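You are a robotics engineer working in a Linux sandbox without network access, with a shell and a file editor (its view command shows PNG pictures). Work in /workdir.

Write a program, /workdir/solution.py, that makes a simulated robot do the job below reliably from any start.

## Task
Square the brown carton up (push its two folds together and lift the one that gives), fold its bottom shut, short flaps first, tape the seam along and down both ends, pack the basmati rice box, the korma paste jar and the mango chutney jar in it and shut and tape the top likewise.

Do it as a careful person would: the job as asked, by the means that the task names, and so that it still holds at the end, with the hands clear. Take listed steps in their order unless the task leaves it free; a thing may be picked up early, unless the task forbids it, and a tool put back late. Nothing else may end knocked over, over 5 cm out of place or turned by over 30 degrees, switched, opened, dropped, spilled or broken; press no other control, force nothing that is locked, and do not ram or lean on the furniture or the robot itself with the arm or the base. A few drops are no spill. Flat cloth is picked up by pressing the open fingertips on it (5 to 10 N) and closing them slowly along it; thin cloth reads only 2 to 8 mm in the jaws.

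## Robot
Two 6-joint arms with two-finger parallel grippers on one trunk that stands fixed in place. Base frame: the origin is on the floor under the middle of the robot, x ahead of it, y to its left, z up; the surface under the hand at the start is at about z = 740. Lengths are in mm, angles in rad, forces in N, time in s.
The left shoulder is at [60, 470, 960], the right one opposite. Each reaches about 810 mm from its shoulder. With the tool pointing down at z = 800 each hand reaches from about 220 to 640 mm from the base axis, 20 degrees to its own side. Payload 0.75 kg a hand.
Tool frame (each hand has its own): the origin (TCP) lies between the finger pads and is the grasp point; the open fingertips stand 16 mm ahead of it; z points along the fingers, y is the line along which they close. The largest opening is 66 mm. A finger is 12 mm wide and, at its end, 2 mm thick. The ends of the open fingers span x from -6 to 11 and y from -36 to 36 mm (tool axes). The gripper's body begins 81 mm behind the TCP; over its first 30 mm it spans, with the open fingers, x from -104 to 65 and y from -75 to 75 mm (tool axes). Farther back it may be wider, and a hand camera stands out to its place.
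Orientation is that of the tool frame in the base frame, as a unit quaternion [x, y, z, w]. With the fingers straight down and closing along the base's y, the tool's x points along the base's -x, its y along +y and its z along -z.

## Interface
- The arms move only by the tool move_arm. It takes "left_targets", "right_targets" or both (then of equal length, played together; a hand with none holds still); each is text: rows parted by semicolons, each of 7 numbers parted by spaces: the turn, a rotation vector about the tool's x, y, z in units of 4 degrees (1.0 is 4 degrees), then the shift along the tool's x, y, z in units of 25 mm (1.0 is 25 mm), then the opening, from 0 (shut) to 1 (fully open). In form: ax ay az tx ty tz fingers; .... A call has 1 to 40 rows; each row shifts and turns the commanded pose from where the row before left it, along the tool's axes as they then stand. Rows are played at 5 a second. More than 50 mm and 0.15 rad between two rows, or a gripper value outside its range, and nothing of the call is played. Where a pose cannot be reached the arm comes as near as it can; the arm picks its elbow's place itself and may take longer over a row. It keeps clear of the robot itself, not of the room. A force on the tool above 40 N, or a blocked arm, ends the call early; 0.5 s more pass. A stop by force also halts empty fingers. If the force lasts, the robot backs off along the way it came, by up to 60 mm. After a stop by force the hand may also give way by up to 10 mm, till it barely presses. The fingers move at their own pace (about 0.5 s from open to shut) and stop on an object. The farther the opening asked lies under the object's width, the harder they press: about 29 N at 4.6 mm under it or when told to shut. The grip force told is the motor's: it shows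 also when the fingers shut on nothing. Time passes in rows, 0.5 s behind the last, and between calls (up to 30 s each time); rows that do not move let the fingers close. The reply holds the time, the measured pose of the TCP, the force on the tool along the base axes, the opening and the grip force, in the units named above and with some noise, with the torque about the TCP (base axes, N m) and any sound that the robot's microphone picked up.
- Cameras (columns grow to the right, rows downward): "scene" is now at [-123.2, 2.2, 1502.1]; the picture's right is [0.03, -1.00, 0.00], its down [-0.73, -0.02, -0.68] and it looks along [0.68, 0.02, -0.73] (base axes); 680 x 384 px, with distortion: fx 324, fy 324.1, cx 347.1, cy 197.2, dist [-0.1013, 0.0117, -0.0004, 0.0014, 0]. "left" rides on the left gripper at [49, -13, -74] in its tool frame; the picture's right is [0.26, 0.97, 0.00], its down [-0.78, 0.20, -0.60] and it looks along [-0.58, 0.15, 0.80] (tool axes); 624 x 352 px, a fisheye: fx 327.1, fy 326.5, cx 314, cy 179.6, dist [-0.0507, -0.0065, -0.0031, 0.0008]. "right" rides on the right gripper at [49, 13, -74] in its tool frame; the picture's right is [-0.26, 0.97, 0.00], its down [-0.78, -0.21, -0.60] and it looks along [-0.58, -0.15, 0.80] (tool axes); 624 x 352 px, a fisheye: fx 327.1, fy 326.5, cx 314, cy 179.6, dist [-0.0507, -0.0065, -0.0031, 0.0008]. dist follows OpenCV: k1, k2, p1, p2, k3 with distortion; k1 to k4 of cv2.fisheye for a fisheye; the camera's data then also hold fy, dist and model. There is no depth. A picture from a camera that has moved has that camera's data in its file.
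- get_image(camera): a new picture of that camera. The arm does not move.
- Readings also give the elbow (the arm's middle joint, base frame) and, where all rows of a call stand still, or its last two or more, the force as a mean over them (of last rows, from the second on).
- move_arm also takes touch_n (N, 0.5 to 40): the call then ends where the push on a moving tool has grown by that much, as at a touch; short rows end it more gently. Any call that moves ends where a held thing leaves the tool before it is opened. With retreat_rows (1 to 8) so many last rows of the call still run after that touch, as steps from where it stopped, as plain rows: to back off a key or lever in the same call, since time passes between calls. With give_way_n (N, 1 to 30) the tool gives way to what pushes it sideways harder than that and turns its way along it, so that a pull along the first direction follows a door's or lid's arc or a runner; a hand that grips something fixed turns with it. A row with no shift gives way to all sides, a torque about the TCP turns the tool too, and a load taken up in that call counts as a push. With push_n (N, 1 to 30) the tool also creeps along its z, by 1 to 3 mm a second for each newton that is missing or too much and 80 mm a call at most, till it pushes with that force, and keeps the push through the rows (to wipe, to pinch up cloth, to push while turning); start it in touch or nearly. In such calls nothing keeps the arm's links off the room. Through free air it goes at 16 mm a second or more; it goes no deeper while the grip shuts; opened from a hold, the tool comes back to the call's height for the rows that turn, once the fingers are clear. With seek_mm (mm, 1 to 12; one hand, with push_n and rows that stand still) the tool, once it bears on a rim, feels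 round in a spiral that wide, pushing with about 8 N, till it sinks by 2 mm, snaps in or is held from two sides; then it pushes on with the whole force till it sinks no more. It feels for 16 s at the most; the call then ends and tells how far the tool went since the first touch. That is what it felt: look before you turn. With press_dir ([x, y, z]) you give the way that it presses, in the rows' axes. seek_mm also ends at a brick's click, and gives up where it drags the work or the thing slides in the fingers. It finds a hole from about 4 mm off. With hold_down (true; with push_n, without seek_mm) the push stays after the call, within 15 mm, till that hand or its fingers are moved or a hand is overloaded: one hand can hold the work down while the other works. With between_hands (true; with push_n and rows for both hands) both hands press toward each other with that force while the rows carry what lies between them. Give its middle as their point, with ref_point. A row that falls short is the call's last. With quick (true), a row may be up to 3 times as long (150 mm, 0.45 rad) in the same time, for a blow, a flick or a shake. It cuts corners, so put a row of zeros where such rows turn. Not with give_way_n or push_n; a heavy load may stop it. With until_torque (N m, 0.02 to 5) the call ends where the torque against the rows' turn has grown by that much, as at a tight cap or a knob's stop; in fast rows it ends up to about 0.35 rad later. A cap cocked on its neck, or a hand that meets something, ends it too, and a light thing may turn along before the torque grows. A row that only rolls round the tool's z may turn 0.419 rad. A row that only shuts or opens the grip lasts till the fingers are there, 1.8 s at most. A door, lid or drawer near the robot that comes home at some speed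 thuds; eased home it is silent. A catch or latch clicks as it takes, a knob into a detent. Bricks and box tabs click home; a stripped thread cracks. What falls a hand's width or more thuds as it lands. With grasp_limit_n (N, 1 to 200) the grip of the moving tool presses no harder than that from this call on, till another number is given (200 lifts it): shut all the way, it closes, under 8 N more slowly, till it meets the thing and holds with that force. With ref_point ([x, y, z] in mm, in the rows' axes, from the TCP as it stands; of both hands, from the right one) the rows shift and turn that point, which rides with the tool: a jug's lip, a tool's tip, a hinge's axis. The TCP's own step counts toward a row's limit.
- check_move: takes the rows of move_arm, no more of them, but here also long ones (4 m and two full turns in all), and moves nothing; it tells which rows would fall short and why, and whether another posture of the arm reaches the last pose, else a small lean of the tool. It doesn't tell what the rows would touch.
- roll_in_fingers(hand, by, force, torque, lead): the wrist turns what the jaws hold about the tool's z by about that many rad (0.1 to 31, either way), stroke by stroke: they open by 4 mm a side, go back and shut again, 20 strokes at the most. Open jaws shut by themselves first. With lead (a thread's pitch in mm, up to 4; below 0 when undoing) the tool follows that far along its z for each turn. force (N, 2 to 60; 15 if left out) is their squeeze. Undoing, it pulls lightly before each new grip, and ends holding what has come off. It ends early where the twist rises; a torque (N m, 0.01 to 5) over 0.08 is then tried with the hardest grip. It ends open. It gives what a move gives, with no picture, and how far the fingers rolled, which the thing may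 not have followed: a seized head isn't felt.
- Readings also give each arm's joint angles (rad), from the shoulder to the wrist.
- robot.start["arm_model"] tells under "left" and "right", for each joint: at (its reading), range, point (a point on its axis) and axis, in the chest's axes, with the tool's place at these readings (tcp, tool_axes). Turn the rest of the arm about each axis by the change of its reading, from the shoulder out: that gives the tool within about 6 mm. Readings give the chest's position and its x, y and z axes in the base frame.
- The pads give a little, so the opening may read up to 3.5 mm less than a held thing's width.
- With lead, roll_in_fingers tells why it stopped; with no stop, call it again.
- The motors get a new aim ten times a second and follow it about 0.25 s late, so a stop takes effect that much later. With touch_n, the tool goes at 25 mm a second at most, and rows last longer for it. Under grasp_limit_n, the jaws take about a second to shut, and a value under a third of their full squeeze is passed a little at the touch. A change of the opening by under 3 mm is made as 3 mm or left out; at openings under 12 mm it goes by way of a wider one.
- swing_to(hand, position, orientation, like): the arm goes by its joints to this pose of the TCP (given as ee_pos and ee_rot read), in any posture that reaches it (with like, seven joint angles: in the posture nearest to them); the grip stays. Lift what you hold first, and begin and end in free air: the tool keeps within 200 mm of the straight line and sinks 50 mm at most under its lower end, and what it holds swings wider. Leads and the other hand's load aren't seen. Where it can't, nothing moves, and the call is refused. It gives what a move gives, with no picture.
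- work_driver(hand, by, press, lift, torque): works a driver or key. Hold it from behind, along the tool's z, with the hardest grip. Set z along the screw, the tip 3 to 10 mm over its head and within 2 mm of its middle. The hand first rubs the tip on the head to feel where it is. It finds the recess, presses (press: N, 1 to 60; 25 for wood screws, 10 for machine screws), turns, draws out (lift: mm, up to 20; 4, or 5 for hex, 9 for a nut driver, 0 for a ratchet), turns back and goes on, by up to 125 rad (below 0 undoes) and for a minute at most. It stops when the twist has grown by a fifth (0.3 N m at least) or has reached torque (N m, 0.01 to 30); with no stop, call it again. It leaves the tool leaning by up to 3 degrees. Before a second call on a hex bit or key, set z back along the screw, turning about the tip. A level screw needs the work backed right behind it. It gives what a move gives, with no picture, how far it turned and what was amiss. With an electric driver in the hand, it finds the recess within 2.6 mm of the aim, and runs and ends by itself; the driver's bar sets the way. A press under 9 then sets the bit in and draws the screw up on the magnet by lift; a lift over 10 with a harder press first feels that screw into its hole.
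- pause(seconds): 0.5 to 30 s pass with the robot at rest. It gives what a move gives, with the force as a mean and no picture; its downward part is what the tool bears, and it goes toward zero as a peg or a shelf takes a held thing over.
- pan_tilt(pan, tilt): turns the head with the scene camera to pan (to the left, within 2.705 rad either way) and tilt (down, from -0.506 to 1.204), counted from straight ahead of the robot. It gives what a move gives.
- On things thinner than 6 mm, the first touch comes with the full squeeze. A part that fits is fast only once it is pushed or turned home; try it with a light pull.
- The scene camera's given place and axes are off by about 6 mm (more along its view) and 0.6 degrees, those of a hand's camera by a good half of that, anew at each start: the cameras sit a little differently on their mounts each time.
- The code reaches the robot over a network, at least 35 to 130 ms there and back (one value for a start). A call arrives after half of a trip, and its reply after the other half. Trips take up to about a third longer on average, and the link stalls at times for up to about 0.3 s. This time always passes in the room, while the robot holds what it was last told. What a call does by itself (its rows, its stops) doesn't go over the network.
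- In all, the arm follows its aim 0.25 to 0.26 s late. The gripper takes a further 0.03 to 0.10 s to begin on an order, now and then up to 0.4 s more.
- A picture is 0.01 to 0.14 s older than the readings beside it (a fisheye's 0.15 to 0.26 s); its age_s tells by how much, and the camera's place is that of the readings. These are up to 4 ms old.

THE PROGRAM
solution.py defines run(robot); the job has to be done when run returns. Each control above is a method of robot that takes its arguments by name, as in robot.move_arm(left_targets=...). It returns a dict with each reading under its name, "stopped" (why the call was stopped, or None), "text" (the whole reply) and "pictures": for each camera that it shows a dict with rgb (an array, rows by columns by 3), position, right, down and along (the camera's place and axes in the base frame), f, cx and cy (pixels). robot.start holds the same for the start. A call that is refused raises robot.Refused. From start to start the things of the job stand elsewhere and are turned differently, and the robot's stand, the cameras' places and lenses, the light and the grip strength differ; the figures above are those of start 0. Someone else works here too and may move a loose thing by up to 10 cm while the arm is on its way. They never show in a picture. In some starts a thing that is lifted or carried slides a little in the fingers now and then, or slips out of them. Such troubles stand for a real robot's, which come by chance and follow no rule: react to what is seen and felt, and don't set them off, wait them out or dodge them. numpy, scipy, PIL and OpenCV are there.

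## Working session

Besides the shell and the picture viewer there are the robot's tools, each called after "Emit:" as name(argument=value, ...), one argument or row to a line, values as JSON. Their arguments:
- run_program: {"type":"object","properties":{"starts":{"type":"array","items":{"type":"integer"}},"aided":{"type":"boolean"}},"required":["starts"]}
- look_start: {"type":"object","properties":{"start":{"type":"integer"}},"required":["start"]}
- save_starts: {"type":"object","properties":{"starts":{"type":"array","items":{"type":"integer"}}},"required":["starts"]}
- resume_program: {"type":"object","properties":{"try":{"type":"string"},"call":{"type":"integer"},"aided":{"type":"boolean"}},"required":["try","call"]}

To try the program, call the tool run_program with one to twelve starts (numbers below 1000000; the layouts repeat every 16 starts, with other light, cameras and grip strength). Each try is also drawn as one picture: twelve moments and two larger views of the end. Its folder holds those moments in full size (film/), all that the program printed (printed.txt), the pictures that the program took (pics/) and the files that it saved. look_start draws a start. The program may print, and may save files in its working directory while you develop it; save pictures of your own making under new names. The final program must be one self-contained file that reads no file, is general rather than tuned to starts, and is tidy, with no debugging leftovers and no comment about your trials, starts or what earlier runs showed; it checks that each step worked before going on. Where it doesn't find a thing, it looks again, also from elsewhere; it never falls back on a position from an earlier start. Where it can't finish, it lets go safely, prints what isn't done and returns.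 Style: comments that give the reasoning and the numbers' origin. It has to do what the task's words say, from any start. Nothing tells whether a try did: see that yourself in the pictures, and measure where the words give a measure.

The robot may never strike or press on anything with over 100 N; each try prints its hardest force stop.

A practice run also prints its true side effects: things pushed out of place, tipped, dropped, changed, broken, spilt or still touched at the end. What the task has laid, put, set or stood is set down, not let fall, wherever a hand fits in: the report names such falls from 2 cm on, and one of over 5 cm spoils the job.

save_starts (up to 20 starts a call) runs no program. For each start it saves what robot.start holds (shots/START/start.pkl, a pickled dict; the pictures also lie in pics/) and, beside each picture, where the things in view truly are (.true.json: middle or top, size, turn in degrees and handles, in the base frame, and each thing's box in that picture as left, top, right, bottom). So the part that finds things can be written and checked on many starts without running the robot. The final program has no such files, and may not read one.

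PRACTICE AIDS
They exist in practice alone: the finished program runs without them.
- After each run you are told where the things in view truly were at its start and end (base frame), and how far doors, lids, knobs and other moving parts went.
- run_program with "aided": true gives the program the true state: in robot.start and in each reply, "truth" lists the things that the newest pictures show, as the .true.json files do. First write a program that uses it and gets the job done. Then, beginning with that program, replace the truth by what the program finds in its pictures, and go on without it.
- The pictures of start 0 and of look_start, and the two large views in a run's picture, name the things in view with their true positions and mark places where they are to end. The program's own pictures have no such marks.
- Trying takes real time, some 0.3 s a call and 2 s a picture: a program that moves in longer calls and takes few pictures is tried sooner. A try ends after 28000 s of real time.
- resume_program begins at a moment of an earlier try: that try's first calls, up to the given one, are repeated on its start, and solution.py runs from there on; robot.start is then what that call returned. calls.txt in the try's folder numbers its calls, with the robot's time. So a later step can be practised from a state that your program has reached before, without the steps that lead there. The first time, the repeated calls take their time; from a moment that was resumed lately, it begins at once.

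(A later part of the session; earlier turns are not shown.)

```bash
cd /workdir && cat src/e_job.py
```

```text
# ------------------------------------------------------------------------------------------------
# The job
# ------------------------------------------------------------------------------------------------

# Where the carton is worked on. Only near this place and turn do both hands reach all its flaps
# and the tape gun both its end walls.
WORK = Frame((342, -52), 58)
LYING_AT = Frame((410, -45), 0)
STANDING_AT = Frame((352, -50), 0)
KEEP_CLEAR = (vec(375, 0, 0), 225)     # middle and radius of what the carton sweeps when it is turned over

GUN_LEAN = 45
ROLLER = turn(Y, -GUN_LEAN) @ vec(192, 30, 0)


def both(make):
    return {hand: make(hand, SIDE[hand]) for hand in HANDS}


def on_flap(hand, frame, outward, half, hinge, angle, radius, lean, camera, gap=6, aside=0):
    """Shut fingertips gap mm outside a flap that stands at an angle, radius mm from its hinge."""
    tip = (frame.c + outward * (half - radius * sin(angle) + gap * cos(angle))
           + Z * (hinge + radius * cos(angle) + gap * sin(angle)) + aside)
    return fingers_at(hand, tip, outward, lean, camera)


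def on_short_flap(hand, frame, stance, angle, radius, lean, **more):
    return on_flap(hand, frame, SIDE[hand] * frame.u, HALF_LONG, HINGE[stance] - SHORT_DROP,
                   angle, radius, lean, -135, **more)


def on_long_flap(hand, frame, stance, angle, gap=6, up=0):
    s = SIDE[hand]
    tip = frame.at(s * 30, s * (HALF_SHORT - 60 * sin(angle) + gap * cos(angle)),
                   HINGE[stance] + 60 * cos(angle) + gap * sin(angle) + up)
    return fingers_at(hand, tip, s * unit(frame.u + 0.8 * frame.w), 30, 180)


def pinching(frame, point, pitch, swung=0):
    """Jaws that close on a flap whose hinge runs along u, the fingers pitched down from w."""
    fingers = frame.w * cos(pitch) - Z * sin(pitch)
    return Pose(point, tool_axes(fingers, np.cross(frame.u, fingers)) @ turn(Y, swung))


class Job:
    def __init__(self, robot):
        self.arms = Arms(robot)
        self.eyes = Eyes(self.arms)
        self.carton = None
        self.goods = {}
        self.packed = []
        self.gun_rest = None
        self.roller = ROLLER

    def look(self, **expected):
        self.carton = self.eyes.carton(self.carton._replace(**expected))
        return self.carton.frame

    def begin(self):
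        for hand in HANDS:
            self.arms.put_at(hand, HOME[hand])
        self.eyes.calibrate()
        self.carton = self.eyes.flat_carton()

    # --- goods ---------------------------------------------------------------------------------

    @staticmethod
    def grip_on(name, good):
        p = vec(good.p[0], good.p[1], TABLE + 57)
        if name == RICE:
            pose = either_way("left", Pose(p, tool_axes(-Z, heading(good.yaw + 90))), 0)
        else:
            pose = Pose(p, tool_axes(-Z, np.cross(Z, p - SHOULDER["left"])))
        return pose

    def pick(self, name):
        arms = self.arms
        for _ in range(4):
            good = self.goods[name]
            upright = self.grip_on(name, good)
            grip = within_reach("left", upright)
            hover = grip.shifted(48 * Z)
            arms.swing({"left": within_reach("left", grip.shifted(190 * Z)).gripping(1)})
            arms.glide({"left": hover}, step=20, rest=1)
            arms.settle({"left": hover.p}, weights=(1, 1, 0))
            seen = self.eyes.good_under_hand(name, good)
            self.goods[name] = seen
            if norm(seen.p - good.p) < 15:
                break
            arms.glide({"left": within_reach("left", grip.shifted(190 * Z))})
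        else:
            raise Setback(f"the {name} does not stay put")
        arms.shift({"left": level(seen.p - good.p) + Z * (grip.p[2] - arms.measured("left").p[2])}, step=8, rest=1)
        arms.settle({"left": grip.p + level(seen.p - good.p)}, within=5)
        arms.grip({"left": 0})
        if not 36 < arms.width("left") < 58:
            raise Setback(f"the {name} is not in the jaws")
        return upright.axes.T @ grip.axes, arms.measured("left").p[2] - TABLE

    def put(self, name, pose, height, over):
        arms = self.arms
        arms.glide({"left": within_reach("left", arms.aim["left"].shifted(Z * (over - arms.aim["left"].p[2])))}, step=15)
        arms.swing({"left": within_reach("left", pose.shifted(Z * (over - pose.p[2])))}, step=25, spin=6)
        pose = within_reach("left", pose.shifted(Z * height))
        hover = within_reach("left", pose.shifted(75 * Z))
        arms.glide({"left": hover}, step=12, rest=1)
        arms.settle({"left": hover.p}, weights=(1, 1, 0))
        drop = pose.p[2] - 3 - arms.measured("left").p[2]
        arms.glide({"left": pose._replace(p=arms.aim["left"].p + drop * Z)}, step=6, rest=1)
        arms.settle({"left": pose.p - Z}, weights=(0, 0, 1), within=4)
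        arms.grip({"left": (arms.width("left") + 11) / OPENING})
        arms.glide({"left": within_reach("left", arms.aim["left"].shifted(Z * (over - arms.aim["left"].p[2])))}, step=12)

    def in_the_way(self, name):
        good = self.goods[name]
        middle, radius = KEEP_CLEAR
        size = RICE_HALF[0] if name == RICE else JAR_RADIUS
        return norm(good.p - middle) < radius + size or stretch("left", self.grip_on(name, good)) > STRETCH - 10

    def parking(self, name, room):
        """The free spot nearest to the work, and outside it, where the hand can take the thing from straight above."""
        middle, radius = KEEP_CLEAR
        x, y = np.mgrid[200:620:10, 100:520:10]
        spots = np.stack([x.ravel(), y.ravel(), 0 * x.ravel()], 1).astype(float)
        reach = np.linalg.norm(spots - level(SHOULDER["left"]), axis=1)
        best = None
        for yaw in (90, 0) if name == RICE else (0,):
            # The rice box counts as three discs in a row.
            discs = [spots + along * heading(yaw) for along in ((-30, 0, 30) if name == RICE else (0,))]
            outside = np.min([np.linalg.norm(disc - middle, axis=1) for disc in discs], 0) - radius - JAR_RADIUS
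            free = np.min([room(disc) for disc in discs], 0) - JAR_RADIUS
            cost = outside + 10 * np.maximum(0, 32 - free) + 1e4 * ((outside < 10) | (free < 12) | (reach < 235) | (reach > 550))
            if best is None or cost.min() < best[0]:
                best = cost.min(), Good(spots[cost.argmin()], yaw)
        if best[0] >= 1e4:
            raise GiveUp(f"there is no room to put the {name} aside")
        return best[1]

    def make_room(self):
        while True:
            self.goods = self.eyes.goods()
            names = [name for name in GOODS if self.in_the_way(name)]
            if not names:
                return
            name = min(names, key=lambda n: norm(self.goods[n].p - SHOULDER["left"]))
            spot = self.parking(name, self.eyes.room(name, self.goods))
            lean, height = self.pick(name)
            # A leaned grip must keep its lean; turn it so that the wrist stays bent, off its singular straight.
            plain = self.grip_on(name, spot)
            options = [Pose(plain.p, turn(Z, spin) @ plain.axes @ lean)
                       for spin in ((0, 180) if name == RICE else (0, 60, -60, 120, -120))]

            def awkward(pose):
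                q = joints_for("left", pose)
                return 1e3 if q is None else abs(q[5]) / 10 + max(0, abs(q[5]) - 160) * 10 + max(0, 25 - q[4]) * 2

            self.put(name, Pose(spot.p + TABLE * Z, min(options, key=awkward).axes), height, TABLE + 165)
            self.arms.put_at("left", HOME["left"])

    def pack(self):
        arms = self.arms
        for name, u, w in ((RICE, 60, 0), (KORMA, -2, -32), (MANGO, -2, 32)):
            frame = self.look()
            self.goods.update(self.eyes.goods())
            lean, height = self.pick(name)
            pose = Pose(frame.at(u, w, TABLE + 2 * CARD), tool_axes(-Z, frame.u * np.sign(w or 1)))
            pose = either_way("left", pose.shifted(height * Z), 0).shifted(-height * Z) if name == RICE else pose
            self.put(name, pose, height, TABLE + 255)
            arms.put_at("left", HOME["left"])
            self.packed.append(name)

    # --- squaring up ---------------------------------------------------------------------------

    def open_up(self):
        arms = self.arms
        frame = self.look()

        def poses(frame, angle, push, gap=0, up=0):
            fold = {"left": frame.at(112 + gap, 0, TABLE + up),
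                    "right": frame.at(-110 - 152 * cos(angle) - gap, 0, TABLE + 152 * sin(angle) + up)}
            line = unit(fold["left"] - fold["right"])
            down = {"left": 4, "right": -4 if angle else 0}
            return both(lambda h, s: fingers_at(
                h, fold[h] + (0 if up else overreach(h, fold[h], -s * push * line - down[h] * Z)),
                s * frame.u, OPEN_LEAN[h], OPEN_CAMERA[h]))

        # Where the left fold lies beyond the left hand's reach, the right hand first slides the carton over.
        met = frame
        while norm(level(met.at(112, 0, 0) - SHOULDER["left"])) > 685:
            met = Frame(met.at(5, 0, 0), met.psi)

        def apart(*stage):
            return {"left": poses(met, *stage)["left"], "right": poses(frame, *stage)["right"]}

        hover = apart(0, 0, 20, 30)
        arms.come(hover, TABLE + 160)
        arms.settle({h: pose.p for h, pose in hover.items()})
        offset = {h: arms.aim[h].p - hover[h].p for h in HANDS}

        def through(*ways, **options):
            arms.glide({h: [way[h].shifted(offset[h]) for way in ways] for h in HANDS}, **options)

        through(apart(0, 0, 20, 1), poses(met, 0, 0, 0, 1), step=6, rest=1)
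        through(poses(met, 0, 15), step=6, rest=1)
        through(*[poses(met, *stage) for stage in ((8, 15), (20, 15), (32, 11), (45, 7), (60, 5))], step=6, rest=1)
        halfway = Frame((met.c + LYING_AT.c) / 2, (met.psi + LYING_AT.psi) / 2)
        through(poses(halfway, 60, 5), poses(LYING_AT, 60, 5), step=10, spin=3)
        through(poses(LYING_AT, 75, 4), poses(LYING_AT, 90, 3), step=8, rest=2)
        arms.shift({"left": 30 * LYING_AT.u + 10 * Z, "right": -120 * LYING_AT.u}, step=10)
        arms.leave(HANDS, TABLE + 220)
        self.look(frame=LYING_AT, shear=32)

    def stand_up(self):
        arms = self.arms
        frame, shear = self.carton.frame, self.carton.shear
        grip = frame.at(-150 * cos(shear), -HALF_WALL - 58, TABLE + 8 + 150 * sin(shear))
        before = pinching(frame, grip - 45 * frame.w + 8 * Z, 40).gripping(1)
        arms.swing({"right": before.shifted(110 * Z)})
        arms.glide({"right": before}, step=20, rest=1)
        arms.glide({"right": before._replace(p=grip + 3 * Z)}, step=10, rest=1)
        arms.grip({"right": 0})
        if arms.width("right") < 1.5:
            raise Setback("the bottom flap is not in the jaws")
        stand = STANDING_AT.at(-75 * cos(shear), 75 * sin(shear), HINGE[BOTTOM_UP] + 58)
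        arms.glide({"right": [pinching(frame, grip + 70 * Z + 10 * frame.w, 50),
                              pinching(frame, grip + 140 * Z + 30 * frame.w, 65),
                              pinching(STANDING_AT, stand + 50 * Z, 90)]}, step=15, spin=4, rest=1)
        arms.glide({"right": pinching(STANDING_AT, stand, 90)}, step=8, rest=1)
        arms.grip({"right": 0.5})
        arms.leave(["right"], TABLE + 300)
        self.look(stance=BOTTOM_UP, frame=STANDING_AT, shear=26)

    def pinch_short_flaps(self, twist):
        """Takes both upper short flaps; gives the hands' poses for any place and shear of the carton."""
        arms, carton = self.arms, self.carton
        height = HINGE[carton.stance] - SHORT_DROP + 62

        def plain(frame, shear, s):
            return Pose(frame.at(s * HALF_LONG, 0, height), tool_axes(-Z, heading(frame.psi + shear)))

        spin = both(lambda h, s: plain(carton.frame, carton.shear, s).axes.T
                    @ either_way(h, plain(carton.frame, carton.shear, s), twist).axes)

        def poses(frame, shear, up=0):
            def pose(h, s):
                p, axes, _ = plain(frame, shear, s)
                return within_reach(h, Pose(p + up * Z, axes @ spin[h]), axes[:, 1])
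            return both(pose)

        arms.come({h: pose.gripping(0.75) for h, pose in poses(carton.frame, carton.shear, 45).items()}, height + 45)
        arms.glide(poses(carton.frame, carton.shear), step=10, rest=1)
        arms.grip({h: 0 for h in HANDS})
        if min(map(arms.width, HANDS)) < 1.5:
            raise Setback("a short flap is not in the jaws")
        return poses

    def steer(self, poses, shear):
        arms, aim = self.arms, WORK
        for _ in range(3):
            arms.glide(poses(aim, shear), step=8, spin=3, rest=1)
            frame = self.look(frame=WORK, shear=90)
            if frame.near(WORK, 6, 1.5):
                break
            aim = Frame(aim.c + WORK.c - frame.c, aim.psi + WORK.psi - frame.psi)
        arms.grip({h: 0.6 for h in HANDS})
        arms.glide(poses(aim, shear, 48), step=12)
        arms.leave(HANDS, HINGE[self.carton.stance] + 105)
        self.look()

    def square(self):
        poses = self.pinch_short_flaps(60)
        halfway = Frame((STANDING_AT.c + WORK.c) / 2, WORK.psi / 2)
        ways = [poses(STANDING_AT, 90), poses(STANDING_AT, 135), poses(halfway, 135 - halfway.psi)]
        self.arms.glide({h: [way[h] for way in ways[:2]] for h in HANDS}, step=12, spin=4, rest=2)
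        self.arms.glide(ways[2], step=12, spin=4)
        self.steer(poses, 92)

    def straighten(self):
        self.steer(self.pinch_short_flaps(30), 90)

    # --- flaps ---------------------------------------------------------------------------------

    FOLD_IN = ((20, 64, 20), (45, 62, 20), (70, 60, 20), (95, 58, 20))
    CREASE = ((120, 55, 14), (145, 50, 6), (165, 46, 0), (190, 46, 0))
    BACK_OUT = ((150, 46, 4), (115, 50, 12), (65, 52, 15))

    def fold_short_bottom(self):
        arms, frame = self.arms, self.look()

        def way(*stages, **more):
            return both(lambda h, s: [on_short_flap(h, frame, BOTTOM_UP, *stage, **more) for stage in stages])

        arms.come({h: poses[0] for h, poses in way((0, 64, 20), gap=30).items()}, HINGE[BOTTOM_UP] + 115)
        arms.glide(way(*self.FOLD_IN, *self.CREASE), step=7, spin=4, rest=3)
        arms.glide(way(*self.BACK_OUT), step=8, spin=4)
        arms.leave(HANDS, HINGE[BOTTOM_UP] + 105)
        self.look(flaps=(90, 90, 0, 0, 0, 0, 0, 0))

    def fold_long_bottom(self):
        arms, frame = self.arms, self.carton.frame
        arms.come(both(lambda h, s: on_long_flap(h, frame, BOTTOM_UP, 0, gap=30)), HINGE[BOTTOM_UP] + 115)
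        arms.glide(both(lambda h, s: [on_long_flap(h, frame, BOTTOM_UP, a) for a in (0, 20, 40, 60, 75, 90, 100)]),
                   step=7, rest=5)
        arms.glide(both(lambda h, s: on_long_flap(h, frame, BOTTOM_UP, 50, up=30)), step=10)
        arms.leave(HANDS, HINGE[BOTTOM_UP] + 105)
        self.look(flaps=(90, 90, 50, 50, 0, 0, 0, 0))

    def splay(self):
        arms = self.arms
        for pair, half, drop, most, lean, camera, flaps in (
                ("u", HALF_LONG, SHORT_DROP, 78, 14, -135, (-32, -32, 0, 0)),
                ("w", HALF_SHORT, 0, 90, 18, 135, (-32, -32, -28, -28))):
            frame = self.carton.frame

            def way(*stages):
                return both(lambda h, s: [on_flap(h, frame, s * getattr(frame, pair), half, HINGE[UPRIGHT] - drop,
                                                  -angle, 54, lean, camera, gap=-gap) for angle, gap in stages])

            arms.come({h: poses[0] for h, poses in way((0, 16)).items()}, HINGE[UPRIGHT] + 120)
            arms.glide(way(*[(angle, 5) for angle in np.linspace(15, most, 5)]), step=7, rest=3)
            arms.glide(way((most - 25, 12), (40, 12), (15, 12)), step=10)
            arms.leave(HANDS, HINGE[UPRIGHT] + 120)
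            self.look(flaps=(90, 90, 90, 90, *flaps))

    def fold_top(self):
        arms, frame = self.arms, self.look()
        high = HINGE[UPRIGHT] + 120

        def short(hand, *stages, **more):
            aside = 22 * frame.w if hand == "left" else 0
            return [on_short_flap(hand, frame, UPRIGHT, *stage, aside=aside, **more) for stage in stages]

        arms.come({h: short(h, (-55, 64, 20), gap=14)[0] for h in HANDS}, high)
        arms.glide({h: short(h, (-30, 64, 20), (-5, 64, 20), *self.FOLD_IN) for h in HANDS}, step=7, spin=4)
        arms.glide({"left": short("left", *[(100, 52, 12)] * 4), "right": short("right", *self.CREASE)},
                   step=7, spin=4, rest=3)
        arms.glide({"right": short("right", *self.BACK_OUT)}, step=8, spin=4)
        for hand in ("right", "left"):
            arms.leave([hand], high)
            arms.come({hand: on_long_flap(hand, frame, UPRIGHT, -55, gap=14)}, high)
            arms.glide({hand: [on_long_flap(hand, frame, UPRIGHT, a) for a in (-30, -5, 20, 45, 70, 90, 102)]},
                       step=7, rest=3)
        arms.glide(both(lambda h, s: on_long_flap(h, frame, UPRIGHT, 50, up=30)), step=10)
        arms.leave(HANDS, high)
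        self.look(flaps=(90, 90, 90, 90, 90, 90, 50, 50))

    # --- tape ----------------------------------------------------------------------------------

    def take_gun(self):
        arms = self.arms
        gun = self.eyes.gun()
        grip = Pose(gun.at(-13, -47, TABLE + 28), turn(Z, gun.psi + 180) @ DOWN @ turn(Y, GUN_LEAN), 0.8)
        arms.swing({"right": grip.shifted(200 * Z)})
        arms.glide({"right": grip.shifted(60 * Z)}, step=20, rest=1)
        arms.settle({"right": grip.p}, weights=(1, 1, 0))
        arms.shift({"right": -60 * Z}, step=10, rest=1)
        arms.grip({"right": 0})
        if not 17 < arms.width("right") < 27:
            raise Setback("the tape gun's handle is not in the jaws")
        self.gun_rest = arms.measured("right")._replace(axes=grip.axes)
        self.roller = ROLLER
        arms.shift({"right": 200 * Z}, step=12)

    def put_gun_back(self):
        arms, rest = self.arms, self.gun_rest
        arms.swing({"right": rest.shifted(200 * Z)}, step=25, spin=6)
        arms.glide({"right": rest.shifted(30 * Z)}, step=12, rest=1)
        arms.settle({"right": rest.p}, weights=(1, 1, 0))
        arms.shift({"right": -28 * Z}, step=5, rest=1)
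        arms.grip({"right": 0.8})
        self.gun_rest = None
        arms.shift({"right": 150 * Z}, step=15)
        arms.put_at("right", HOME["right"])

    def gun_pose(self, frame, u, w, z, tilt):
        nose = -Z * cos(tilt) + frame.u * sin(tilt)
        axes = tool_axes(frame.w, np.cross(frame.w, nose)) @ turn(Y, GUN_LEAN)
        return Pose(frame.at(u, w, z) - axes @ self.roller, axes)

    def roller_at(self, frame):
        pose = self.arms.measured("right")
        return frame.local(pose.p + pose.axes @ self.roller)

    def roll(self, frame, u=0, w=0, z=0, tilt=0, push=None, step=5, rest=0):
        """Shifts the roller and tilts the gun about it; with push (a force), pressing all the way."""
        aim = self.arms.aim["right"]
        axes = turn(frame.w, tilt) @ aim.axes
        goal = Pose(aim.p + (aim.axes - axes) @ self.roller + u * frame.u + w * frame.w + z * Z, axes)
        options = {} if push is None else dict(push_n=norm(push), press_dir=(aim.axes.T @ unit(push)).tolist())
        self.arms.glide({"right": goal}, step=step, spin=3, rest=rest, **options)
        if push is not None:
            self.arms.aim["right"] = self.arms.aim["right"]._replace(p=self.arms.measured("right").p + 8 * unit(push))

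    def place_roller(self, frame, u, z):
        for _ in range(2):
            self.roller = self.eyes.roller(self.roller)
            miss = vec(u, 0, z) - self.roller_at(frame)
            if norm(miss) < 3:
                break
            self.roll(frame, *miss, step=8, rest=1)

    def press_on(self, tip, outward, lean):
        arms = self.arms
        hover = fingers_at("left", tip, outward, lean, 0, grip=1)
        arms.glide({"left": hover}, step=12, spin=5, rest=1)
        arms.settle({"left": hover.p}, weights=(1, 1, 0))

    def tape(self):
        arms, frame = self.arms, self.carton.frame
        top = HINGE[self.carton.stance] + 2
        shut = (90,) * 8 if self.carton.stance == UPRIGHT else (90, 90, 90, 90, 0, 0, 0, 0)

        seam = fingers_at("left", frame.at(72, 0, top + 75), frame.u, 30, 0, grip=1)
        arms.come({"left": seam}, top + 100)
        arms.settle({"left": seam.p}, weights=(1, 1, 0))
        arms.shift({"left": -82 * Z}, step=8, rest=1)
        arms.grip({"left": 0.66})
        frame = self.look(flaps=shut)

        self.take_gun()
        arms.swing({"right": self.gun_pose(frame, -175, -40, top + 20, 22)}, step=25, spin=6)
        arms.glide({"right": self.gun_pose(frame, -170, 0, top - 10, 25)}, step=12, rest=1)
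        self.place_roller(frame, -165, top - 10)
        self.place_roller(frame, -150, top - 52)
        self.roll(frame, u=-88 - self.roller_at(frame)[0], rest=1)
        for _ in range(6):
            u, w, z = self.roller_at(frame)
            if z > top + 8:
                break
            self.roll(frame, w=-0.5 * w, z=min(30, top + 14 - z), step=4)
        self.roll(frame, tilt=-15)
        self.roll(frame, z=-10, push=-4 * Z, step=3)

        def along(*stops):
            for stop in stops:
                u, w, _ = self.roller_at(frame)
                self.roll(frame, u=stop - u, w=-0.7 * w, push=-3.5 * Z, step=6)

        along(-104, -45, 15)
        arms.shift({"left": 45 * Z}, step=12)
        self.press_on(frame.at(45, 52, top + 35), frame.w, 45)
        arms.shift({"left": -42 * Z}, step=8, rest=1)
        frame = self.look()
        self.roller = self.eyes.roller(self.roller)
        along(65, 112)

        self.roll(frame, z=25, rest=1)
        self.roll(frame, u=15, tilt=-35)
        self.roll(frame, tilt=-32, rest=1)
        self.place_roller(frame, 140, top - 7)
        self.roll(frame, u=-12, push=-6 * frame.u, step=3, rest=3)
        for _ in range(4):
            self.roll(frame, z=-15, push=-6 * frame.u, step=3)
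        self.roll(frame, u=30, rest=1)
        arms.heard = ""
        for _ in range(4):
            aim = arms.aim["right"]
            arms.glide({"right": Pose(aim.p + 25 * Z, turn(frame.w, 10) @ aim.axes)}, spin=3, rest=1)
        arms.put_at("right", arms.measured("right"))
        arms.glide({"right": [self.gun_pose(frame, 170, 0, top + 70, -10), self.gun_pose(frame, 60, -150, top + 80, 0)]},
                   step=18)
        arms.leave(["left"], top + 100)
        self.put_gun_back()
        self.look()

    # --- turning over --------------------------------------------------------------------------

    def tip_over(self):
        arms, frame = self.arms, self.carton.frame

        def poses(w, z, gap):
            return both(lambda h, s: fingers_at(h, frame.at(s * (HALF_LONG + CARD + gap), w, z),
                                                frame.u if s > 0 else -unit(frame.u + 0.5 * frame.w),
                                                35, -90 if s > 0 else 180))

        w, z = TIP_AT
        hover = poses(w, z, 22)
        arms.come(hover, HINGE[BOTTOM_UP] + 60)
        arms.settle({h: pose.p for h, pose in hover.items()})
        offset = {h: arms.aim[h].p - hover[h].p for h in HANDS}

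        def through(*stages, **options):
            ways = [poses(*stage) for stage in stages]
            arms.glide({h: [way[h].shifted(offset[h]) for way in ways] for h in HANDS}, **options)

        through((w, z, -17), step=5, rest=2)
        through(*[(w + dw, z + dz, -17) for dw, dz in ((2, 15), (7, 30), (20, 50), (45, 72), (85, 90))], step=5, rest=2)
        through((w + 100, TABLE + 78 - w, -17), step=7, rest=1)
        through((w + 100, TABLE + 80 - w, 25), step=8)
        arms.leave(HANDS, TABLE + 230)
        self.look(stance=ON_SIDE, frame=Frame(frame.at(0, 40, 0), frame.psi))

    def set_upright(self):
        arms, frame = self.arms, self.carton.frame

        def pose(frame, w, z, pitch):
            p, axes, _ = pinching(frame, frame.at(0, w, z), pitch, -22)
            return within_reach("right", Pose(p, axes @ turn(Z, 180)), axes[:, 1])

        before = pose(frame, -HALF_WALL - 105, 912, 40).gripping(1)
        arms.swing({"right": pose(frame, -HALF_WALL - 110, 1000, 45).gripping(1)})
        arms.glide({"right": before}, step=20, rest=1)
        arms.settle({"right": before.p})
        arms.shift({"right": 48 * frame.w - 12 * Z}, step=10, rest=1)
        arms.grip({"right": 0})
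        if arms.width("right") < 1.5:
            raise Setback("the top flap is not in the jaws")
        arms.glide({"right": [pose(frame, -HALF_WALL - 35, 945, 55), pose(WORK, 45, 955, 76)]}, step=10, spin=4, rest=2)
        arms.glide({"right": pose(WORK, 70, 895, 76)}, step=8, rest=1)
        arms.grip({"right": 0.6})
        arms.leave(["right"], TABLE + 220)
        self.look(stance=UPRIGHT, frame=WORK)

    STEPS = ("begin", "make_room", "open_up", "stand_up", "square", "fold_short_bottom", "fold_long_bottom", "tape",
             "tip_over", "set_upright", "straighten", "splay", "pack", "fold_top", "tape")


OPEN_LEAN = {"left": 20, "right": 22}
OPEN_CAMERA = {"left": 90, "right": -90}
TIP_AT = (-60, 853)
```

```bash
cd /workdir && cat dev/over.py; cat lg
```

```text
# ---------------- development overlay ----------------
import os, pickle, sys, traceback, time
np.set_printoptions(precision=1, suppress=True, linewidth=220)
TRUTH = {}; FRESH = set(); N = [0]
def _short(n): return n.replace('brown carton ', '')
_call = Arms.call
def call(self, control, **k):
    N[0] += 1
    try: r = _call(self, control, **k)
    except Setback:
        N[0] -= 1; raise
    if control == 'get_image':
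        FRESH.clear()
    for t in r.get('truth', []):
        TRUTH[_short(t['name'])] = t
        if control == 'get_image': FRESH.add(_short(t['name']))
    for l in r['text'].split('\n'):
        if not l.startswith(('time', 'left_', 'right_', 'chest', 'head pan', 'taken', 'stops so far', 'left joints allow', 'right joints allow', 'heard: rip')) or 'snap' in l: print(f'    >>[{N[0]}]', l[:250])
    if control == 'get_image':
        c = k['camera']; os.makedirs('p', exist_ok=True); p = r['pictures'][c]
        pickle.dump((p, r.get('truth'), {a: v for a, v in self.reply.items() if a not in ('pictures', 'truth')}, dict(NOTE)), open(f'p/{N[0]:03d}{c[0]}.pkl', 'wb'))
    elif VERBOSE[0] and control in ('move_arm', 'swing_to'):
        hs = [h for h in HANDS if h + '_targets' in k or k.get('hand') == h]
        print(f'  [{N[0]}]', *[f'{h[0]} {self.measured(h).p.round().astype(int)} e{(self.measured(h).p - self.aim[h].p).round().astype(int)} F{self.force(h).round().astype(int)} w{self.width(h)} |' for h in hs], angles(all=True))
        if VERBOSE[0] > 1: NOTE['what'] = 'film'; self.call('get_image', camera='scene')
    return r
Arms.call = call
VERBOSE = [0]; NOTE = {}
WALLS = ('left', 'right', 'front', 'back')
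def angles(all=False):
    return ' '.join(''.join(w[0] for w in k.split()) + f"={TRUTH[k]['now']:.0f}" for k in sorted(FRESH) if 'now' in TRUTH[k] and 1.5 < abs(TRUTH[k]['now']) and not 88 < TRUTH[k]['now'] < 92 and k not in ('back wall', 'right wall'))
def true_carton(T, fresh, guess=None):
    sh = next((f(T[k]['now']) for k, f in (('left wall', lambda a: a), ('right wall', lambda a: a), ('back wall', lambda a: 180 - a)) if k in fresh and 'now' in T[k]), guess.shear if guess else 90)
    d = vec(-sin(sh), -cos(sh), 0)
    mid = {'front': -76.75 * d, 'back': 76.75 * d, 'left': 111.75 * Y, 'right': -111.75 * Y}
    if sh < 60:
        o = -75 * d; n = vec(-cos(sh), sin(sh), 0); e = 3.5 * X
        mid = {'front': o, 'back': -o - e, 'left': 110 * Y - e, 'right': -110 * Y}
    A, B = [], []
    for s in WALLS:
        k = 'brown carton' if s == 'front' else s + ' wall'
        if k in fresh: A.append(mid[s]); B.append(T[k]['centre'])
        for end, z in (('bottom', -1), ('top', 1)):
            k = f'{s} {end} flap'
            if k in fresh: A.append(mid[s] + z * Z * (51 if s in ('front', 'back') else 47)); B.append(T[k]['pivot'])
    if len(A) < 3: return None
    A, B = np.array(A), np.array(B, float); R = Rotation.align_vectors(B - B.mean(0), A - A.mean(0))[0].as_matrix(); c = B.mean(0) - R @ A.mean(0)
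    st = max(((LYING, -R[2, 0]), (ON_SIDE, R[2, 0]), (UPRIGHT, R[2, 2]), (BOTTOM_UP, -R[2, 2]), ('end', abs(R[2, 1]))), key=lambda x: x[1])
    if st[0] == LYING: c = c + R @ mid['front']
    flaps = tuple(T[k]['now'] if k in fresh else (guess.flaps[i] if guess else 0) for i, k in enumerate(f'{s} {e} flap' for e in ('bottom', 'top') for s in WALLS))
    out = Carton(st[0], Frame(c, bearing(R[:, 1]) - 90), sh, flaps); NOTE['tilt'] = np.degrees(np.arccos(min(1, st[1]))); NOTE['z'] = c[2]
    return out
def tell(c): return f'{c.stance} {c.frame.c[:2]} psi {wrap(c.frame.psi):.1f} sh {c.shear:.0f} flaps {np.round(c.flaps).astype(int)}'
TNAME = {RICE: 'basmati rice box', KORMA: 'korma paste jar', MANGO: 'mango chutney jar'}
def true_gun(T):
    g = T['red tape gun']; return Frame(g['centre'], g['yaw'])
def true_roller(T, axes):
    g = T['red tape gun']; C = vec(*g['centre']); e = unit(C - g['handles'][0]); up = -(axes @ turn(Y, -GUN_LEAN))[:, 2]
    gz = unit(up - e * (e @ up)); gx = turn(gz, -10.36) @ e
    return C + 138 * gx - 55 * np.cross(gz, gx)
class TruthEyes:
    def __init__(s, arms): s.arms = arms
    def pic(s, cam, what, **k): NOTE.clear(); NOTE.update(what=what, **k); return s.arms.call('get_image', camera=cam)
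    def calibrate(s):
        a = s.arms; a.call('pan_tilt', pan=-0.04, tilt=0.88)
        for l, r in (((340, 70, 870), (340, -190, 870)), ((430, 190, 860), (450, -400, 860))):
            g = {'left': fingers_at('left', vec(*l), Y, 20, 90), 'right': fingers_at('right', vec(*r), -Y, 20, -90)}
            a.swing({h: p.shifted(60 * Z) for h, p in g.items()}); a.glide(g, rest=2); s.pic('scene', 'calib')
        for h in HANDS: a.put_at(h, HOME[h])
    def flat_carton(s): return s.carton(Carton(LYING, LYING_AT, 2, (0,) * 8))
    def carton(s, guess):
        s.pic('scene', 'carton', guess=(guess.stance, guess.frame.c, guess.frame.psi, guess.shear, guess.flaps)); c = true_carton(TRUTH, FRESH, guess)
        if c is None: print('   no carton in truth', FRESH); return guess
        print(f'   [{N[0]}]', tell(c), f"tilt {NOTE['tilt']:.0f} z {NOTE['z']:.0f}", '' if c.stance == guess.stance else 'WRONG STANCE')
        if c.stance != guess.stance: raise GiveUp('stance')
        return c
    def goods(s):
        s.pic('scene', 'goods'); return {n: Good(level(TRUTH[t]['centre']), TRUTH[t]['yaw']) for n, t in TNAME.items() if t in TRUTH}
    def good_under_hand(s, name, good):
        s.pic('left', 'good', name=name, guess=(good.p, good.yaw)); t = TRUTH[TNAME[name]]; print('    ', name, t['centre'], t['yaw'], t.get('tilt'), 'was', good.p[:2])
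        return Good(level(t['centre']), t['yaw'])
    def room(s, name, goods):
        star = TRUTH['gold star']['centre'] if 'gold star' in TRUTH else (395, 245, 0); print('   star', star if 'gold star' in TRUTH else None)
        D = [(g.p + a * heading(g.yaw), 27) for n, g in goods.items() if n != name for a in ((-30, 0, 30) if n == RICE else (0,))] + [(level(star), 30)]
        D += [(level(star) + vec(-65 + i * 62, 61 + j * 62, 0), 14) for i in range(3) for j in range(3)] + [(level(star) + vec(87, 28 + j * 40, 0), 30) for j in range(5)]
        return lambda P: np.minimum(np.min([np.linalg.norm(P - c, axis=1) - r for c, r in D], 0), P[:, 0] - (star[0] - 215) + 10)
    def gun(s):
        s.pic('scene', 'gun')
        if 'red tape gun' not in FRESH:
            s.arms.put_at('right', Pose(vec(400, -500, 1020), DOWN)); s.pic('right', 'gun')
        return true_gun(TRUTH)
    def roller(s, guess):
        s.pic('scene', 'roller', guess=guess); m = s.arms.measured('right')
        if 'red tape gun' not in FRESH: print('   gun not in truth'); return guess
        r = m.axes.T @ (true_roller(TRUTH, m.axes) - m.p); print(f'   [{N[0]}] roller', turn(Y, GUN_LEAN) @ r, JOB[0].carton.frame.local(m.p + m.axes @ r)); return r
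if EYES == 'truth': Eyes = TruthEyes
JOB = []
def save(job, i):
    os.makedirs('state', exist_ok=True); a = job.arms
    st = dict(job={k: v for k, v in vars(job).items() if k not in ('arms', 'eyes')}, aim=a.aim, eyes={k: v for k, v in vars(job.eyes).items() if k != 'arms'}, i=i, T=TRUTH, reply={k: v for k, v in a.reply.items() if k != 'pictures'})
    import io
    class P(pickle.Pickler):
        def reducer_override(s, o):
            if type(o).__name__ in ('Pose', 'Carton', 'Good'): return dict, ({'_t': type(o).__name__, 'a': tuple(o)},)
            if type(o).__name__ == 'Frame': return dict, ({'_t': 'Frame', 'a': (o.c, o.psi)},)
            return NotImplemented
    P(open(f'state/{N[0]}.pkl', 'wb')).dump(st)
def revive(o):
    if isinstance(o, dict): return globals()[o['_t']](*map(revive, o['a'])) if '_t' in o else {k: revive(v) for k, v in o.items()}
    if type(o) in (list, tuple): return type(o)(map(revive, o))
    return o
def run(robot):
    old = sys.stdout; sys.stdout = open('log.txt', 'w', buffering=1)
    try:
        job = Job(robot); JOB.append(job); first = 0
        if RESUME:
            st = revive(pickle.load(open(f'/workdir/runs/{RESUME[0]}/state/{RESUME[1]}.pkl', 'rb')))
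            vars(job).update(st['job']); job.arms.aim = st['aim']; vars(job.eyes).update(st['eyes']); first = st['i']; TRUTH.update(st['T']); N[0] = RESUME[1]; job.arms.reply = st['reply']
        for i in range(first, min(LAST + 1, len(Job.STEPS))):
            save(job, i); VERBOSE[0] = LOUD.get(i, 0); print(f'== {i} {Job.STEPS[i]} @{N[0]} t={job.arms.reply["time"]:.0f} real {time.time() - T0:.0f}')
            getattr(job, Job.STEPS[i])()
        save(job, i + 1); print('== done @', N[0], f'real {time.time() - T0:.0f}')
    except Exception:
        print(''.join(traceback.format_exc().splitlines(True)[-14:]).replace('~', '').replace('^', ''))
        try: NOTE['what'] = 'film'; job.arms.call('get_image', camera='scene')
        except Exception: pass
    sys.stdout = old
T0 = time.time()
#!/bin/bash
# lg [width] : logs of the newest run (all its starts)
n=$(ls /workdir/runs | sort | tail -1 | cut -c1-3)
for d in $(ls -d /workdir/runs/${n}_* | sort -V); do echo "#### $(basename $d)"; grep -v '^ *$' $d/log.txt | cut -c1-${1:-200}; done
```

```bash
cd /workdir && ./bld last=4 loud=2:1
```

```text
(no output)
```

Emit:
run_program(
  starts=[10,2],
  aided=true,
)

```text
start 10: the program ran to its end; ended at 34 s after 24 calls; force stops 1, the hardest at 43 N; side effects: kit chutney is still touched; kit chutney/cap is still touched; picture: runs/083_start10/film.png
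truly, at the start (base frame, mm): brown carton middle [445.0, -55.0, 742.0], turned -90.0 degrees; basmati rice box middle [572.0, 280.0, 773.0], turned 40.0 degrees; brown carton inside top [400.0, -55.0, 818.0], turned -90.0 degrees; korma paste jar middle [610.0, 165.0, 773.0], turned 123.0 degrees; mango chutney jar middle [447.0, 241.0, 773.0], turned -113.0 degrees; brown carton left bottom flap middle [360.0, -20.0, 748.0], turned to 0.0 degrees (shut 90.0, open 0.0); brown carton front bottom flap middle [356.0, -55.0, 742.0], turned to 0.0 degrees (shut 90.0, open 0.0); lid middle [447.0, 241.0, 802.0], turned -113.0 degrees; brown carton left wall middle [445.0, -20.0, 748.0], turned to 2.0 degrees (shut 90.0, open 0.0); brown carton back bottom flap middle [356.0, -205.0, 751.0], turned to 0.0 degrees (shut 90.0, open 0.0); brown carton back wall middle [445.0, -205.0, 751.0], turned to 178.0 degrees (shut 90.0, open 0.0); brown carton left top flap middle [530.0, -20.0, 748.0], turned to 0.0 degrees (shut 90.0, open 0.0); brown carton front top flap middle [534.0, -55.0, 742.0], turned to 0.0 degrees (shut 90.0, open 0.0); gold star middle [445.0, 395.0, 777.0], turned -90.0 degrees; brown carton back top flap middle [534.0, -205.0, 751.0], turned to 0.0 degrees (shut 90.0, open 0.0); wooden bead middle [380.0, 456.0, 752.0], turned 90.0 degrees
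truly, at the end (base frame, mm): brown carton middle [445.0, -55.0, 742.0], turned -90.0 degrees; basmati rice box middle [572.0, 280.0, 773.0], turned 40.0 degrees; brown carton inside top [400.0, -55.0, 818.0], turned -90.0 degrees; korma paste jar middle [610.0, 165.0, 773.0], turned 123.0 degrees; mango chutney jar middle [340.0, 258.0, 773.0], turned -115.0 degrees; lid middle [340.0, 258.0, 803.0], turned -115.0 degrees; gold star middle [445.0, 395.0, 777.0], turned -90.0 degrees; wooden bead middle [380.0, 456.0, 752.0], turned 90.0 degrees; wooden bead middle [442.0, 487.0, 752.0], turned 90.0 degrees; red candle middle [532.0, 423.0, 773.0], turned 90.0 degrees; wooden bead middle [380.0, 518.0, 752.0], turned 90.0 degrees; brown carton left bottom flap middle [360.0, -20.0, 748.0], turned to 0.0 degrees (shut 90.0, open 0.0); white candle middle [532.0, 468.0, 773.0], turned 90.0 degrees; lid middle [610.0, 165.0, 802.0], turned 123.0 degrees; white candle middle [577.0, 423.0, 773.0], turned 90.0 degrees; brown carton left wall middle [445.0, -20.0, 748.0], turned to 2.0 degrees (shut 90.0, open 0.0)
truly, parts that move: brown carton left bottom flap turns from 90 (shut) to 0 (open) degrees: 0 at the start, 0 to 0 on the way, 0 at the end; brown carton front bottom flap turns from 90 (shut) to 0 (open) degrees: 0 at the start, 0 to 0 on the way, 0 at the end; brown carton left wall turns from 90 (shut) to 0 (open) degrees: 2 at the start, 2 to 2 on the way, 2 at the end; brown carton back bottom flap turns from 90 (shut) to 0 (open) degrees: 0 at the start, 0 to 0 on the way, 0 at the end; brown carton back wall turns from 90 (shut) to 0 (open) degrees: 178 at the start, 178 to 178 on the way, 178 at the end; brown carton left top flap turns from 90 (shut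) to 0 (open) degrees: 0 at the start, 0 to 0 on the way, 0 at the end; brown carton front top flap turns from 90 (shut) to 0 (open) degrees: 0 at the start, 0 to 0 on the way, 0 at the end; brown carton back top flap turns from 90 (shut) to 0 (open) degrees: 0 at the start, 0 to 0 on the way, 0 at the end

start 2: the program ran to its end; ended at 37 s after 27 calls; force stops 0; side effects: kit paste is still touched; kit paste/cap is still touched; picture: runs/083_start2/film.png
truly, at the start (base frame, mm): brown carton middle [401.0, -248.0, 742.0], turned -102.0 degrees; basmati rice box middle [400.0, 42.0, 773.0], turned 103.0 degrees; brown carton inside top [357.0, -239.0, 818.0], turned -102.0 degrees; korma paste jar middle [312.0, 194.0, 773.0], turned 125.0 degrees; mango chutney jar middle [545.0, 93.0, 773.0], turned -130.0 degrees; lid middle [312.0, 194.0, 802.0], turned 125.0 degrees; brown carton left bottom flap middle [325.0, -196.0, 748.0], turned to 0.0 degrees (shut 90.0, open 0.0); brown carton front bottom flap middle [314.0, -229.0, 742.0], turned to 0.0 degrees (shut 90.0, open 0.0); brown carton left wall middle [408.0, -214.0, 748.0], turned to 2.0 degrees (shut 90.0, open 0.0); gold star middle [395.0, 245.0, 777.0], turned -90.0 degrees; brown carton back bottom flap middle [282.0, -376.0, 751.0], turned to 0.0 degrees (shut 90.0, open 0.0); lid middle [545.0, 93.0, 802.0], turned -130.0 degrees; brown carton left top flap middle [491.0, -232.0, 748.0], turned to 0.0 degrees (shut 90.0, open 0.0); brown carton front top flap middle [487.0, -267.0, 742.0], turned to 0.0 degrees (shut 90.0, open 0.0); brown carton back wall middle [369.0, -395.0, 751.0], turned to 178.0 degrees (shut 90.0, open 0.0); wooden bead middle [330.0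, 306.0, 752.0], turned 90.0 degrees
truly, at the end (base frame, mm): brown carton middle [401.0, -248.0, 742.0], turned -102.0 degrees; basmati rice box middle [400.0, 42.0, 773.0], turned 103.0 degrees; brown carton inside top [357.0, -239.0, 818.0], turned -102.0 degrees; korma paste jar middle [234.0, 223.0, 773.0], turned 110.0 degrees; mango chutney jar middle [545.0, 93.0, 773.0], turned -130.0 degrees; lid middle [234.0, 223.0, 803.0], turned 110.0 degrees; wooden bead middle [330.0, 306.0, 752.0], turned 90.0 degrees; gold star middle [395.0, 245.0, 777.0], turned -90.0 degrees; wooden bead middle [330.0, 368.0, 752.0], turned 90.0 degrees; wooden bead middle [392.0, 337.0, 752.0], turned 90.0 degrees; wooden bead middle [330.0, 430.0, 752.0], turned 90.0 degrees; wooden bead middle [392.0, 399.0, 752.0], turned 90.0 degrees; red candle middle [482.0, 273.0, 773.0], turned 90.0 degrees; white candle middle [482.0, 318.0, 773.0], turned 90.0 degrees; white candle middle [482.0, 363.0, 773.0], turned 90.0 degrees; white candle middle [527.0, 273.0, 773.0], turned 90.0 degrees
truly, parts that move: brown carton left bottom flap turns from 90 (shut) to 0 (open) degrees: 0 at the start, 0 to 0 on the way, 0 at the end; brown carton front bottom flap turns from 90 (shut) to 0 (open) degrees: 0 at the start, 0 to 0 on the way, 0 at the end; brown carton left wall turns from 90 (shut) to 0 (open) degrees: 2 at the start, 2 to 2 on the way, 2 at the end; brown carton back bottom flap turns from 90 (shut) to 0 (open) degrees: 0 at the start, 0 to 0 on the way, 0 at the end; brown carton left top flap turns from 90 (shut) to 0 (open) degrees: 0 at the start, 0 to 0 on the way, 0 at the end; brown carton front top flap turns from 90 (shut) to 0 (open) degrees: 0 at the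 start, 0 to 0 on the way, 0 at the end; brown carton back wall turns from 90 (shut) to 0 (open) degrees: 178 at the start, 178 to 178 on the way, 178 at the end; brown carton back top flap turns from 90 (shut) to 0 (open) degrees: 0 at the start, 0 to 0 on the way, 0 at the end
```

```bash
cd /workdir && ./lg 260
```

```text
#### 083_start2
== 0 begin @0 t=0 real 0
   [12] lying [ 400.7 -248.2] psi -12.3 sh 2 flaps [0 0 0 0 0 0 0 0] tilt 0 z 742 
== 1 make_room @12 t=16 real 19
   star [395.0, 245.0, 777.0]
     korma jar [312.0, 194.0, 773.0] 125.0 0 was [312. 194.]
    >>[26] left hand out of reach, approached as far as the arm can: row 1 (row 1: the arm would meet the robot's body; short by 6.0 mm and 0.0 rad)
    arms.settle({"left": pose.p - Z}, weights=(0, 0, 1), within=4)
  File "solution.py", line 312, in settle
    self.shift(misses, step=8, rest=1)
  File "solution.py", line 276, in shift
    self.glide({h: self.aim[h].shifted(step) for h, step in steps.items()}, **options)
  File "solution.py", line 273, in glide
    self.play({h: path[1:] + path[-1:] * rest for h, path in paths.items()}, **options)
  File "solution.py", line 259, in play
    raise Setback(reply["stopped"] or "an arm fell short of its way")
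<run_path>.Setback: an arm fell short of its way
#### 083_start10
== 0 begin @0 t=0 real 0
   no carton in truth {'wooden bead', 'lid', 'gold star', 'brown carton', 'inside', 'mango chutney jar', 'red tape gun', 'red candle', 'white candle', 'basmati rice box', 'korma paste jar'}
== 1 make_room @12 t=16 real 20
   star [445.0, 395.0, 777.0]
     mango jar [447.0, 241.0, 773.0] -113.0 0 was [447. 241.]
    >>[23] stopped in row 2 (left hand): the force on the tool passed its limit at 43 N (the readings are from after the stop); the commanded pose is now the measured one
    arms.settle({"left": pose.p - Z}, weights=(0, 0, 1), within=4)
  File "solution.py", line 312, in settle
    self.shift(misses, step=8, rest=1)
  File "solution.py", line 276, in shift
    self.glide({h: self.aim[h].shifted(step) for h, step in steps.items()}, **options)
  File "solution.py", line 273, in glide
    self.play({h: path[1:] + path[-1:] * rest for h, path in paths.items()}, **options)
  File "solution.py", line 259, in play
    raise Setback(reply["stopped"] or "an arm fell short of its way")
<run_path>.Setback: stopped in row 2 (left hand): the force on the tool passed its limit at 43 N (the readings are from after the stop); the commanded pose is now the measured one
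```

View /workdir/runs/083_start10/film.png

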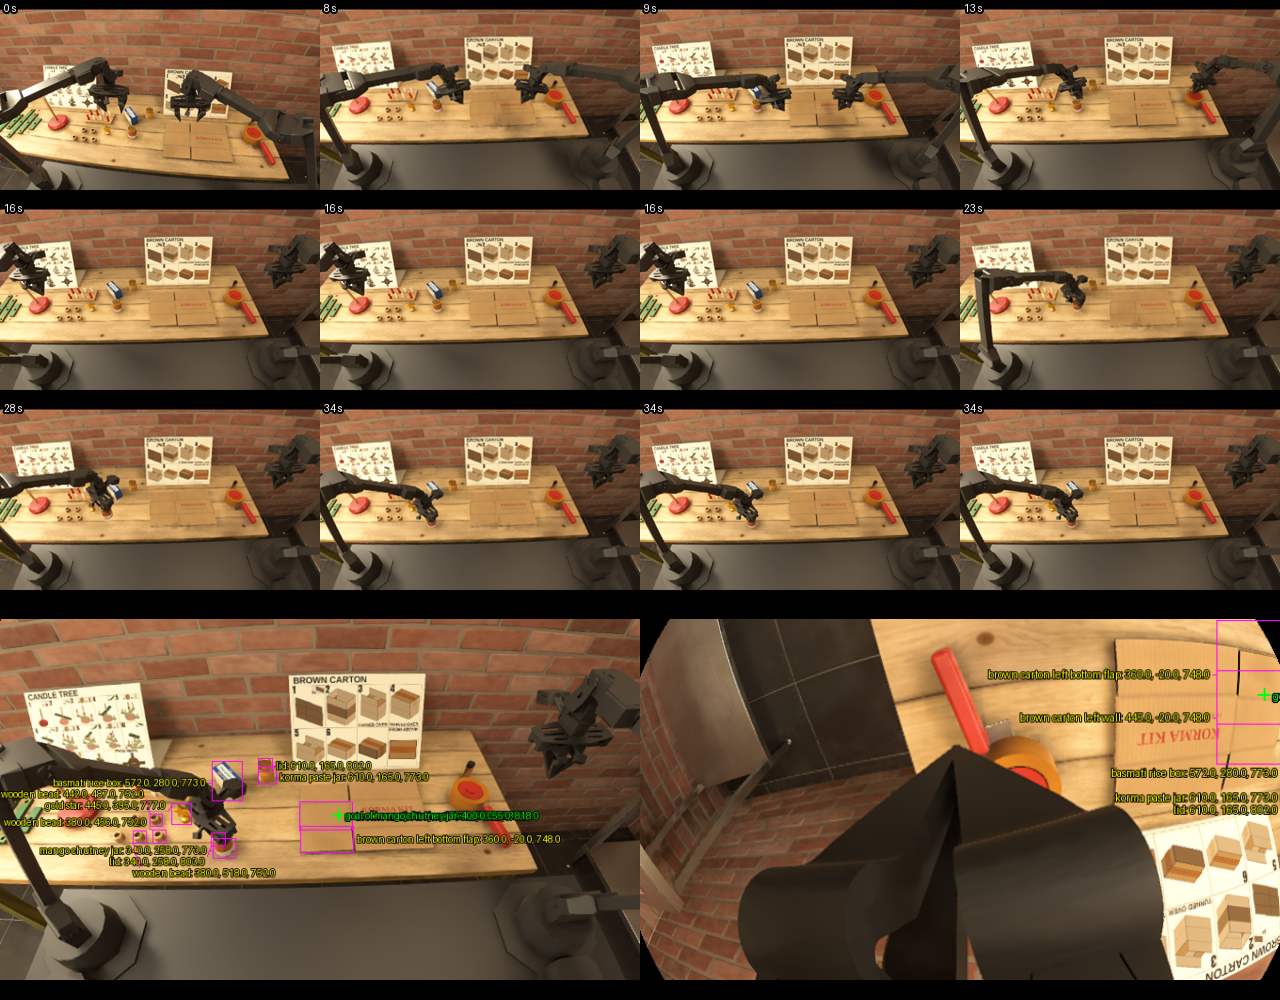

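```bash
cd /workdir && ./bld last=1 loud=1:1 from=083_start10@12 && cat runs/083_start10/calls.txt | cut -c1-150 | tail -14; ls runs/083_start10
```

```text
11 16.0 s swing_to
12 16.1 s get_image
13 16.2 s get_image
14 18.4 s move_arm
15 20.7 s move_arm
16 20.8 s get_image
17 22.8 s move_arm
18 24.4 s move_arm
19 26.5 s move_arm
20 28.1 s move_arm
21 29.5 s move_arm
22 32.9 s move_arm
23 34.0 s move_arm
24 34.1 s get_image
calls.txt
film
film.png
log.txt
p
pics
printed.txt
solution.py
state
```

Emit:
resume_program(
  try="083_start10",
  call=12,
  aided=true,
)

```text
start 10: the program ran to its end; ended at 34 s after 12 calls; force stops 1, the hardest at 48 N; side effects: kit chutney is still touched; kit chutney/cap is still touched; picture: runs/084_start10/film.png
truly, at the start (base frame, mm): brown carton middle [445.0, -55.0, 742.0], turned -90.0 degrees; basmati rice box middle [572.0, 280.0, 773.0], turned 40.0 degrees; brown carton inside top [400.0, -55.0, 818.0], turned -90.0 degrees; korma paste jar middle [610.0, 165.0, 773.0], turned 123.0 degrees; mango chutney jar middle [447.0, 241.0, 773.0], turned -113.0 degrees; brown carton left bottom flap middle [360.0, -20.0, 748.0], turned to 0.0 degrees (shut 90.0, open 0.0); brown carton front bottom flap middle [356.0, -55.0, 742.0], turned to 0.0 degrees (shut 90.0, open 0.0); lid middle [447.0, 241.0, 802.0], turned -113.0 degrees; brown carton left wall middle [445.0, -20.0, 748.0], turned to 2.0 degrees (shut 90.0, open 0.0); brown carton back bottom flap middle [356.0, -205.0, 751.0], turned to 0.0 degrees (shut 90.0, open 0.0); brown carton back wall middle [445.0, -205.0, 751.0], turned to 178.0 degrees (shut 90.0, open 0.0); brown carton left top flap middle [530.0, -20.0, 748.0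], turned to 0.0 degrees (shut 90.0, open 0.0); brown carton front top flap middle [534.0, -55.0, 742.0], turned to 0.0 degrees (shut 90.0, open 0.0); gold star middle [445.0, 395.0, 777.0], turned -90.0 degrees; brown carton back top flap middle [534.0, -205.0, 751.0], turned to 0.0 degrees (shut 90.0, open 0.0); wooden bead middle [380.0, 456.0, 752.0], turned 90.0 degrees
truly, at the end (base frame, mm): brown carton middle [445.0, -55.0, 742.0], turned -90.0 degrees; basmati rice box middle [572.0, 280.0, 773.0], turned 40.0 degrees; brown carton inside top [400.0, -55.0, 818.0], turned -90.0 degrees; korma paste jar middle [610.0, 165.0, 773.0], turned 123.0 degrees; mango chutney jar middle [340.0, 258.0, 773.0], turned -115.0 degrees; lid middle [340.0, 258.0, 803.0], turned -115.0 degrees; gold star middle [445.0, 395.0, 777.0], turned -90.0 degrees; wooden bead middle [380.0, 456.0, 752.0], turned 90.0 degrees; wooden bead middle [442.0, 487.0, 752.0], turned 90.0 degrees; red candle middle [532.0, 423.0, 773.0], turned 90.0 degrees; wooden bead middle [380.0, 518.0, 752.0], turned 90.0 degrees; brown carton left bottom flap middle [360.0, -20.0, 748.0], turned to 0.0 degrees (shut 90.0, open 0.0); white candle middle [532.0, 468.0, 773.0], turned 90.0 degrees; lid middle [610.0, 165.0, 802.0], turned 123.0 degrees; white candle middle [577.0, 423.0, 773.0], turned 90.0 degrees; brown carton left wall middle [445.0, -20.0, 748.0], turned to 2.0 degrees (shut 90.0, open 0.0)
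truly, parts that move: brown carton left bottom flap turns from 90 (shut) to 0 (open) degrees: 0 at the start, 0 to 0 on the way, 0 at the end; brown carton front bottom flap turns from 90 (shut) to 0 (open) degrees: 0 at the start, 0 to 0 on the way, 0 at the end; brown carton left wall turns from 90 (shut) to 0 (open) degrees: 2 at the start, 2 to 2 on the way, 2 at the end; brown carton back bottom flap turns from 90 (shut) to 0 (open) degrees: 0 at the start, 0 to 0 on the way, 0 at the end; brown carton back wall turns from 90 (shut) to 0 (open) degrees: 178 at the start, 178 to 178 on the way, 178 at the end; brown carton left top flap turns from 90 (shut) to 0 (open) degrees: 0 at the start, 0 to 0 on the way, 0 at the end; brown carton front top flap turns from 90 (shut) to 0 (open) degrees: 0 at the start, 0 to 0 on the way, 0 at the end; brown carton back top flap turns from 90 (shut) to 0 (open) degrees: 0 at the start, 0 to 0 on the way, 0 at the end
```

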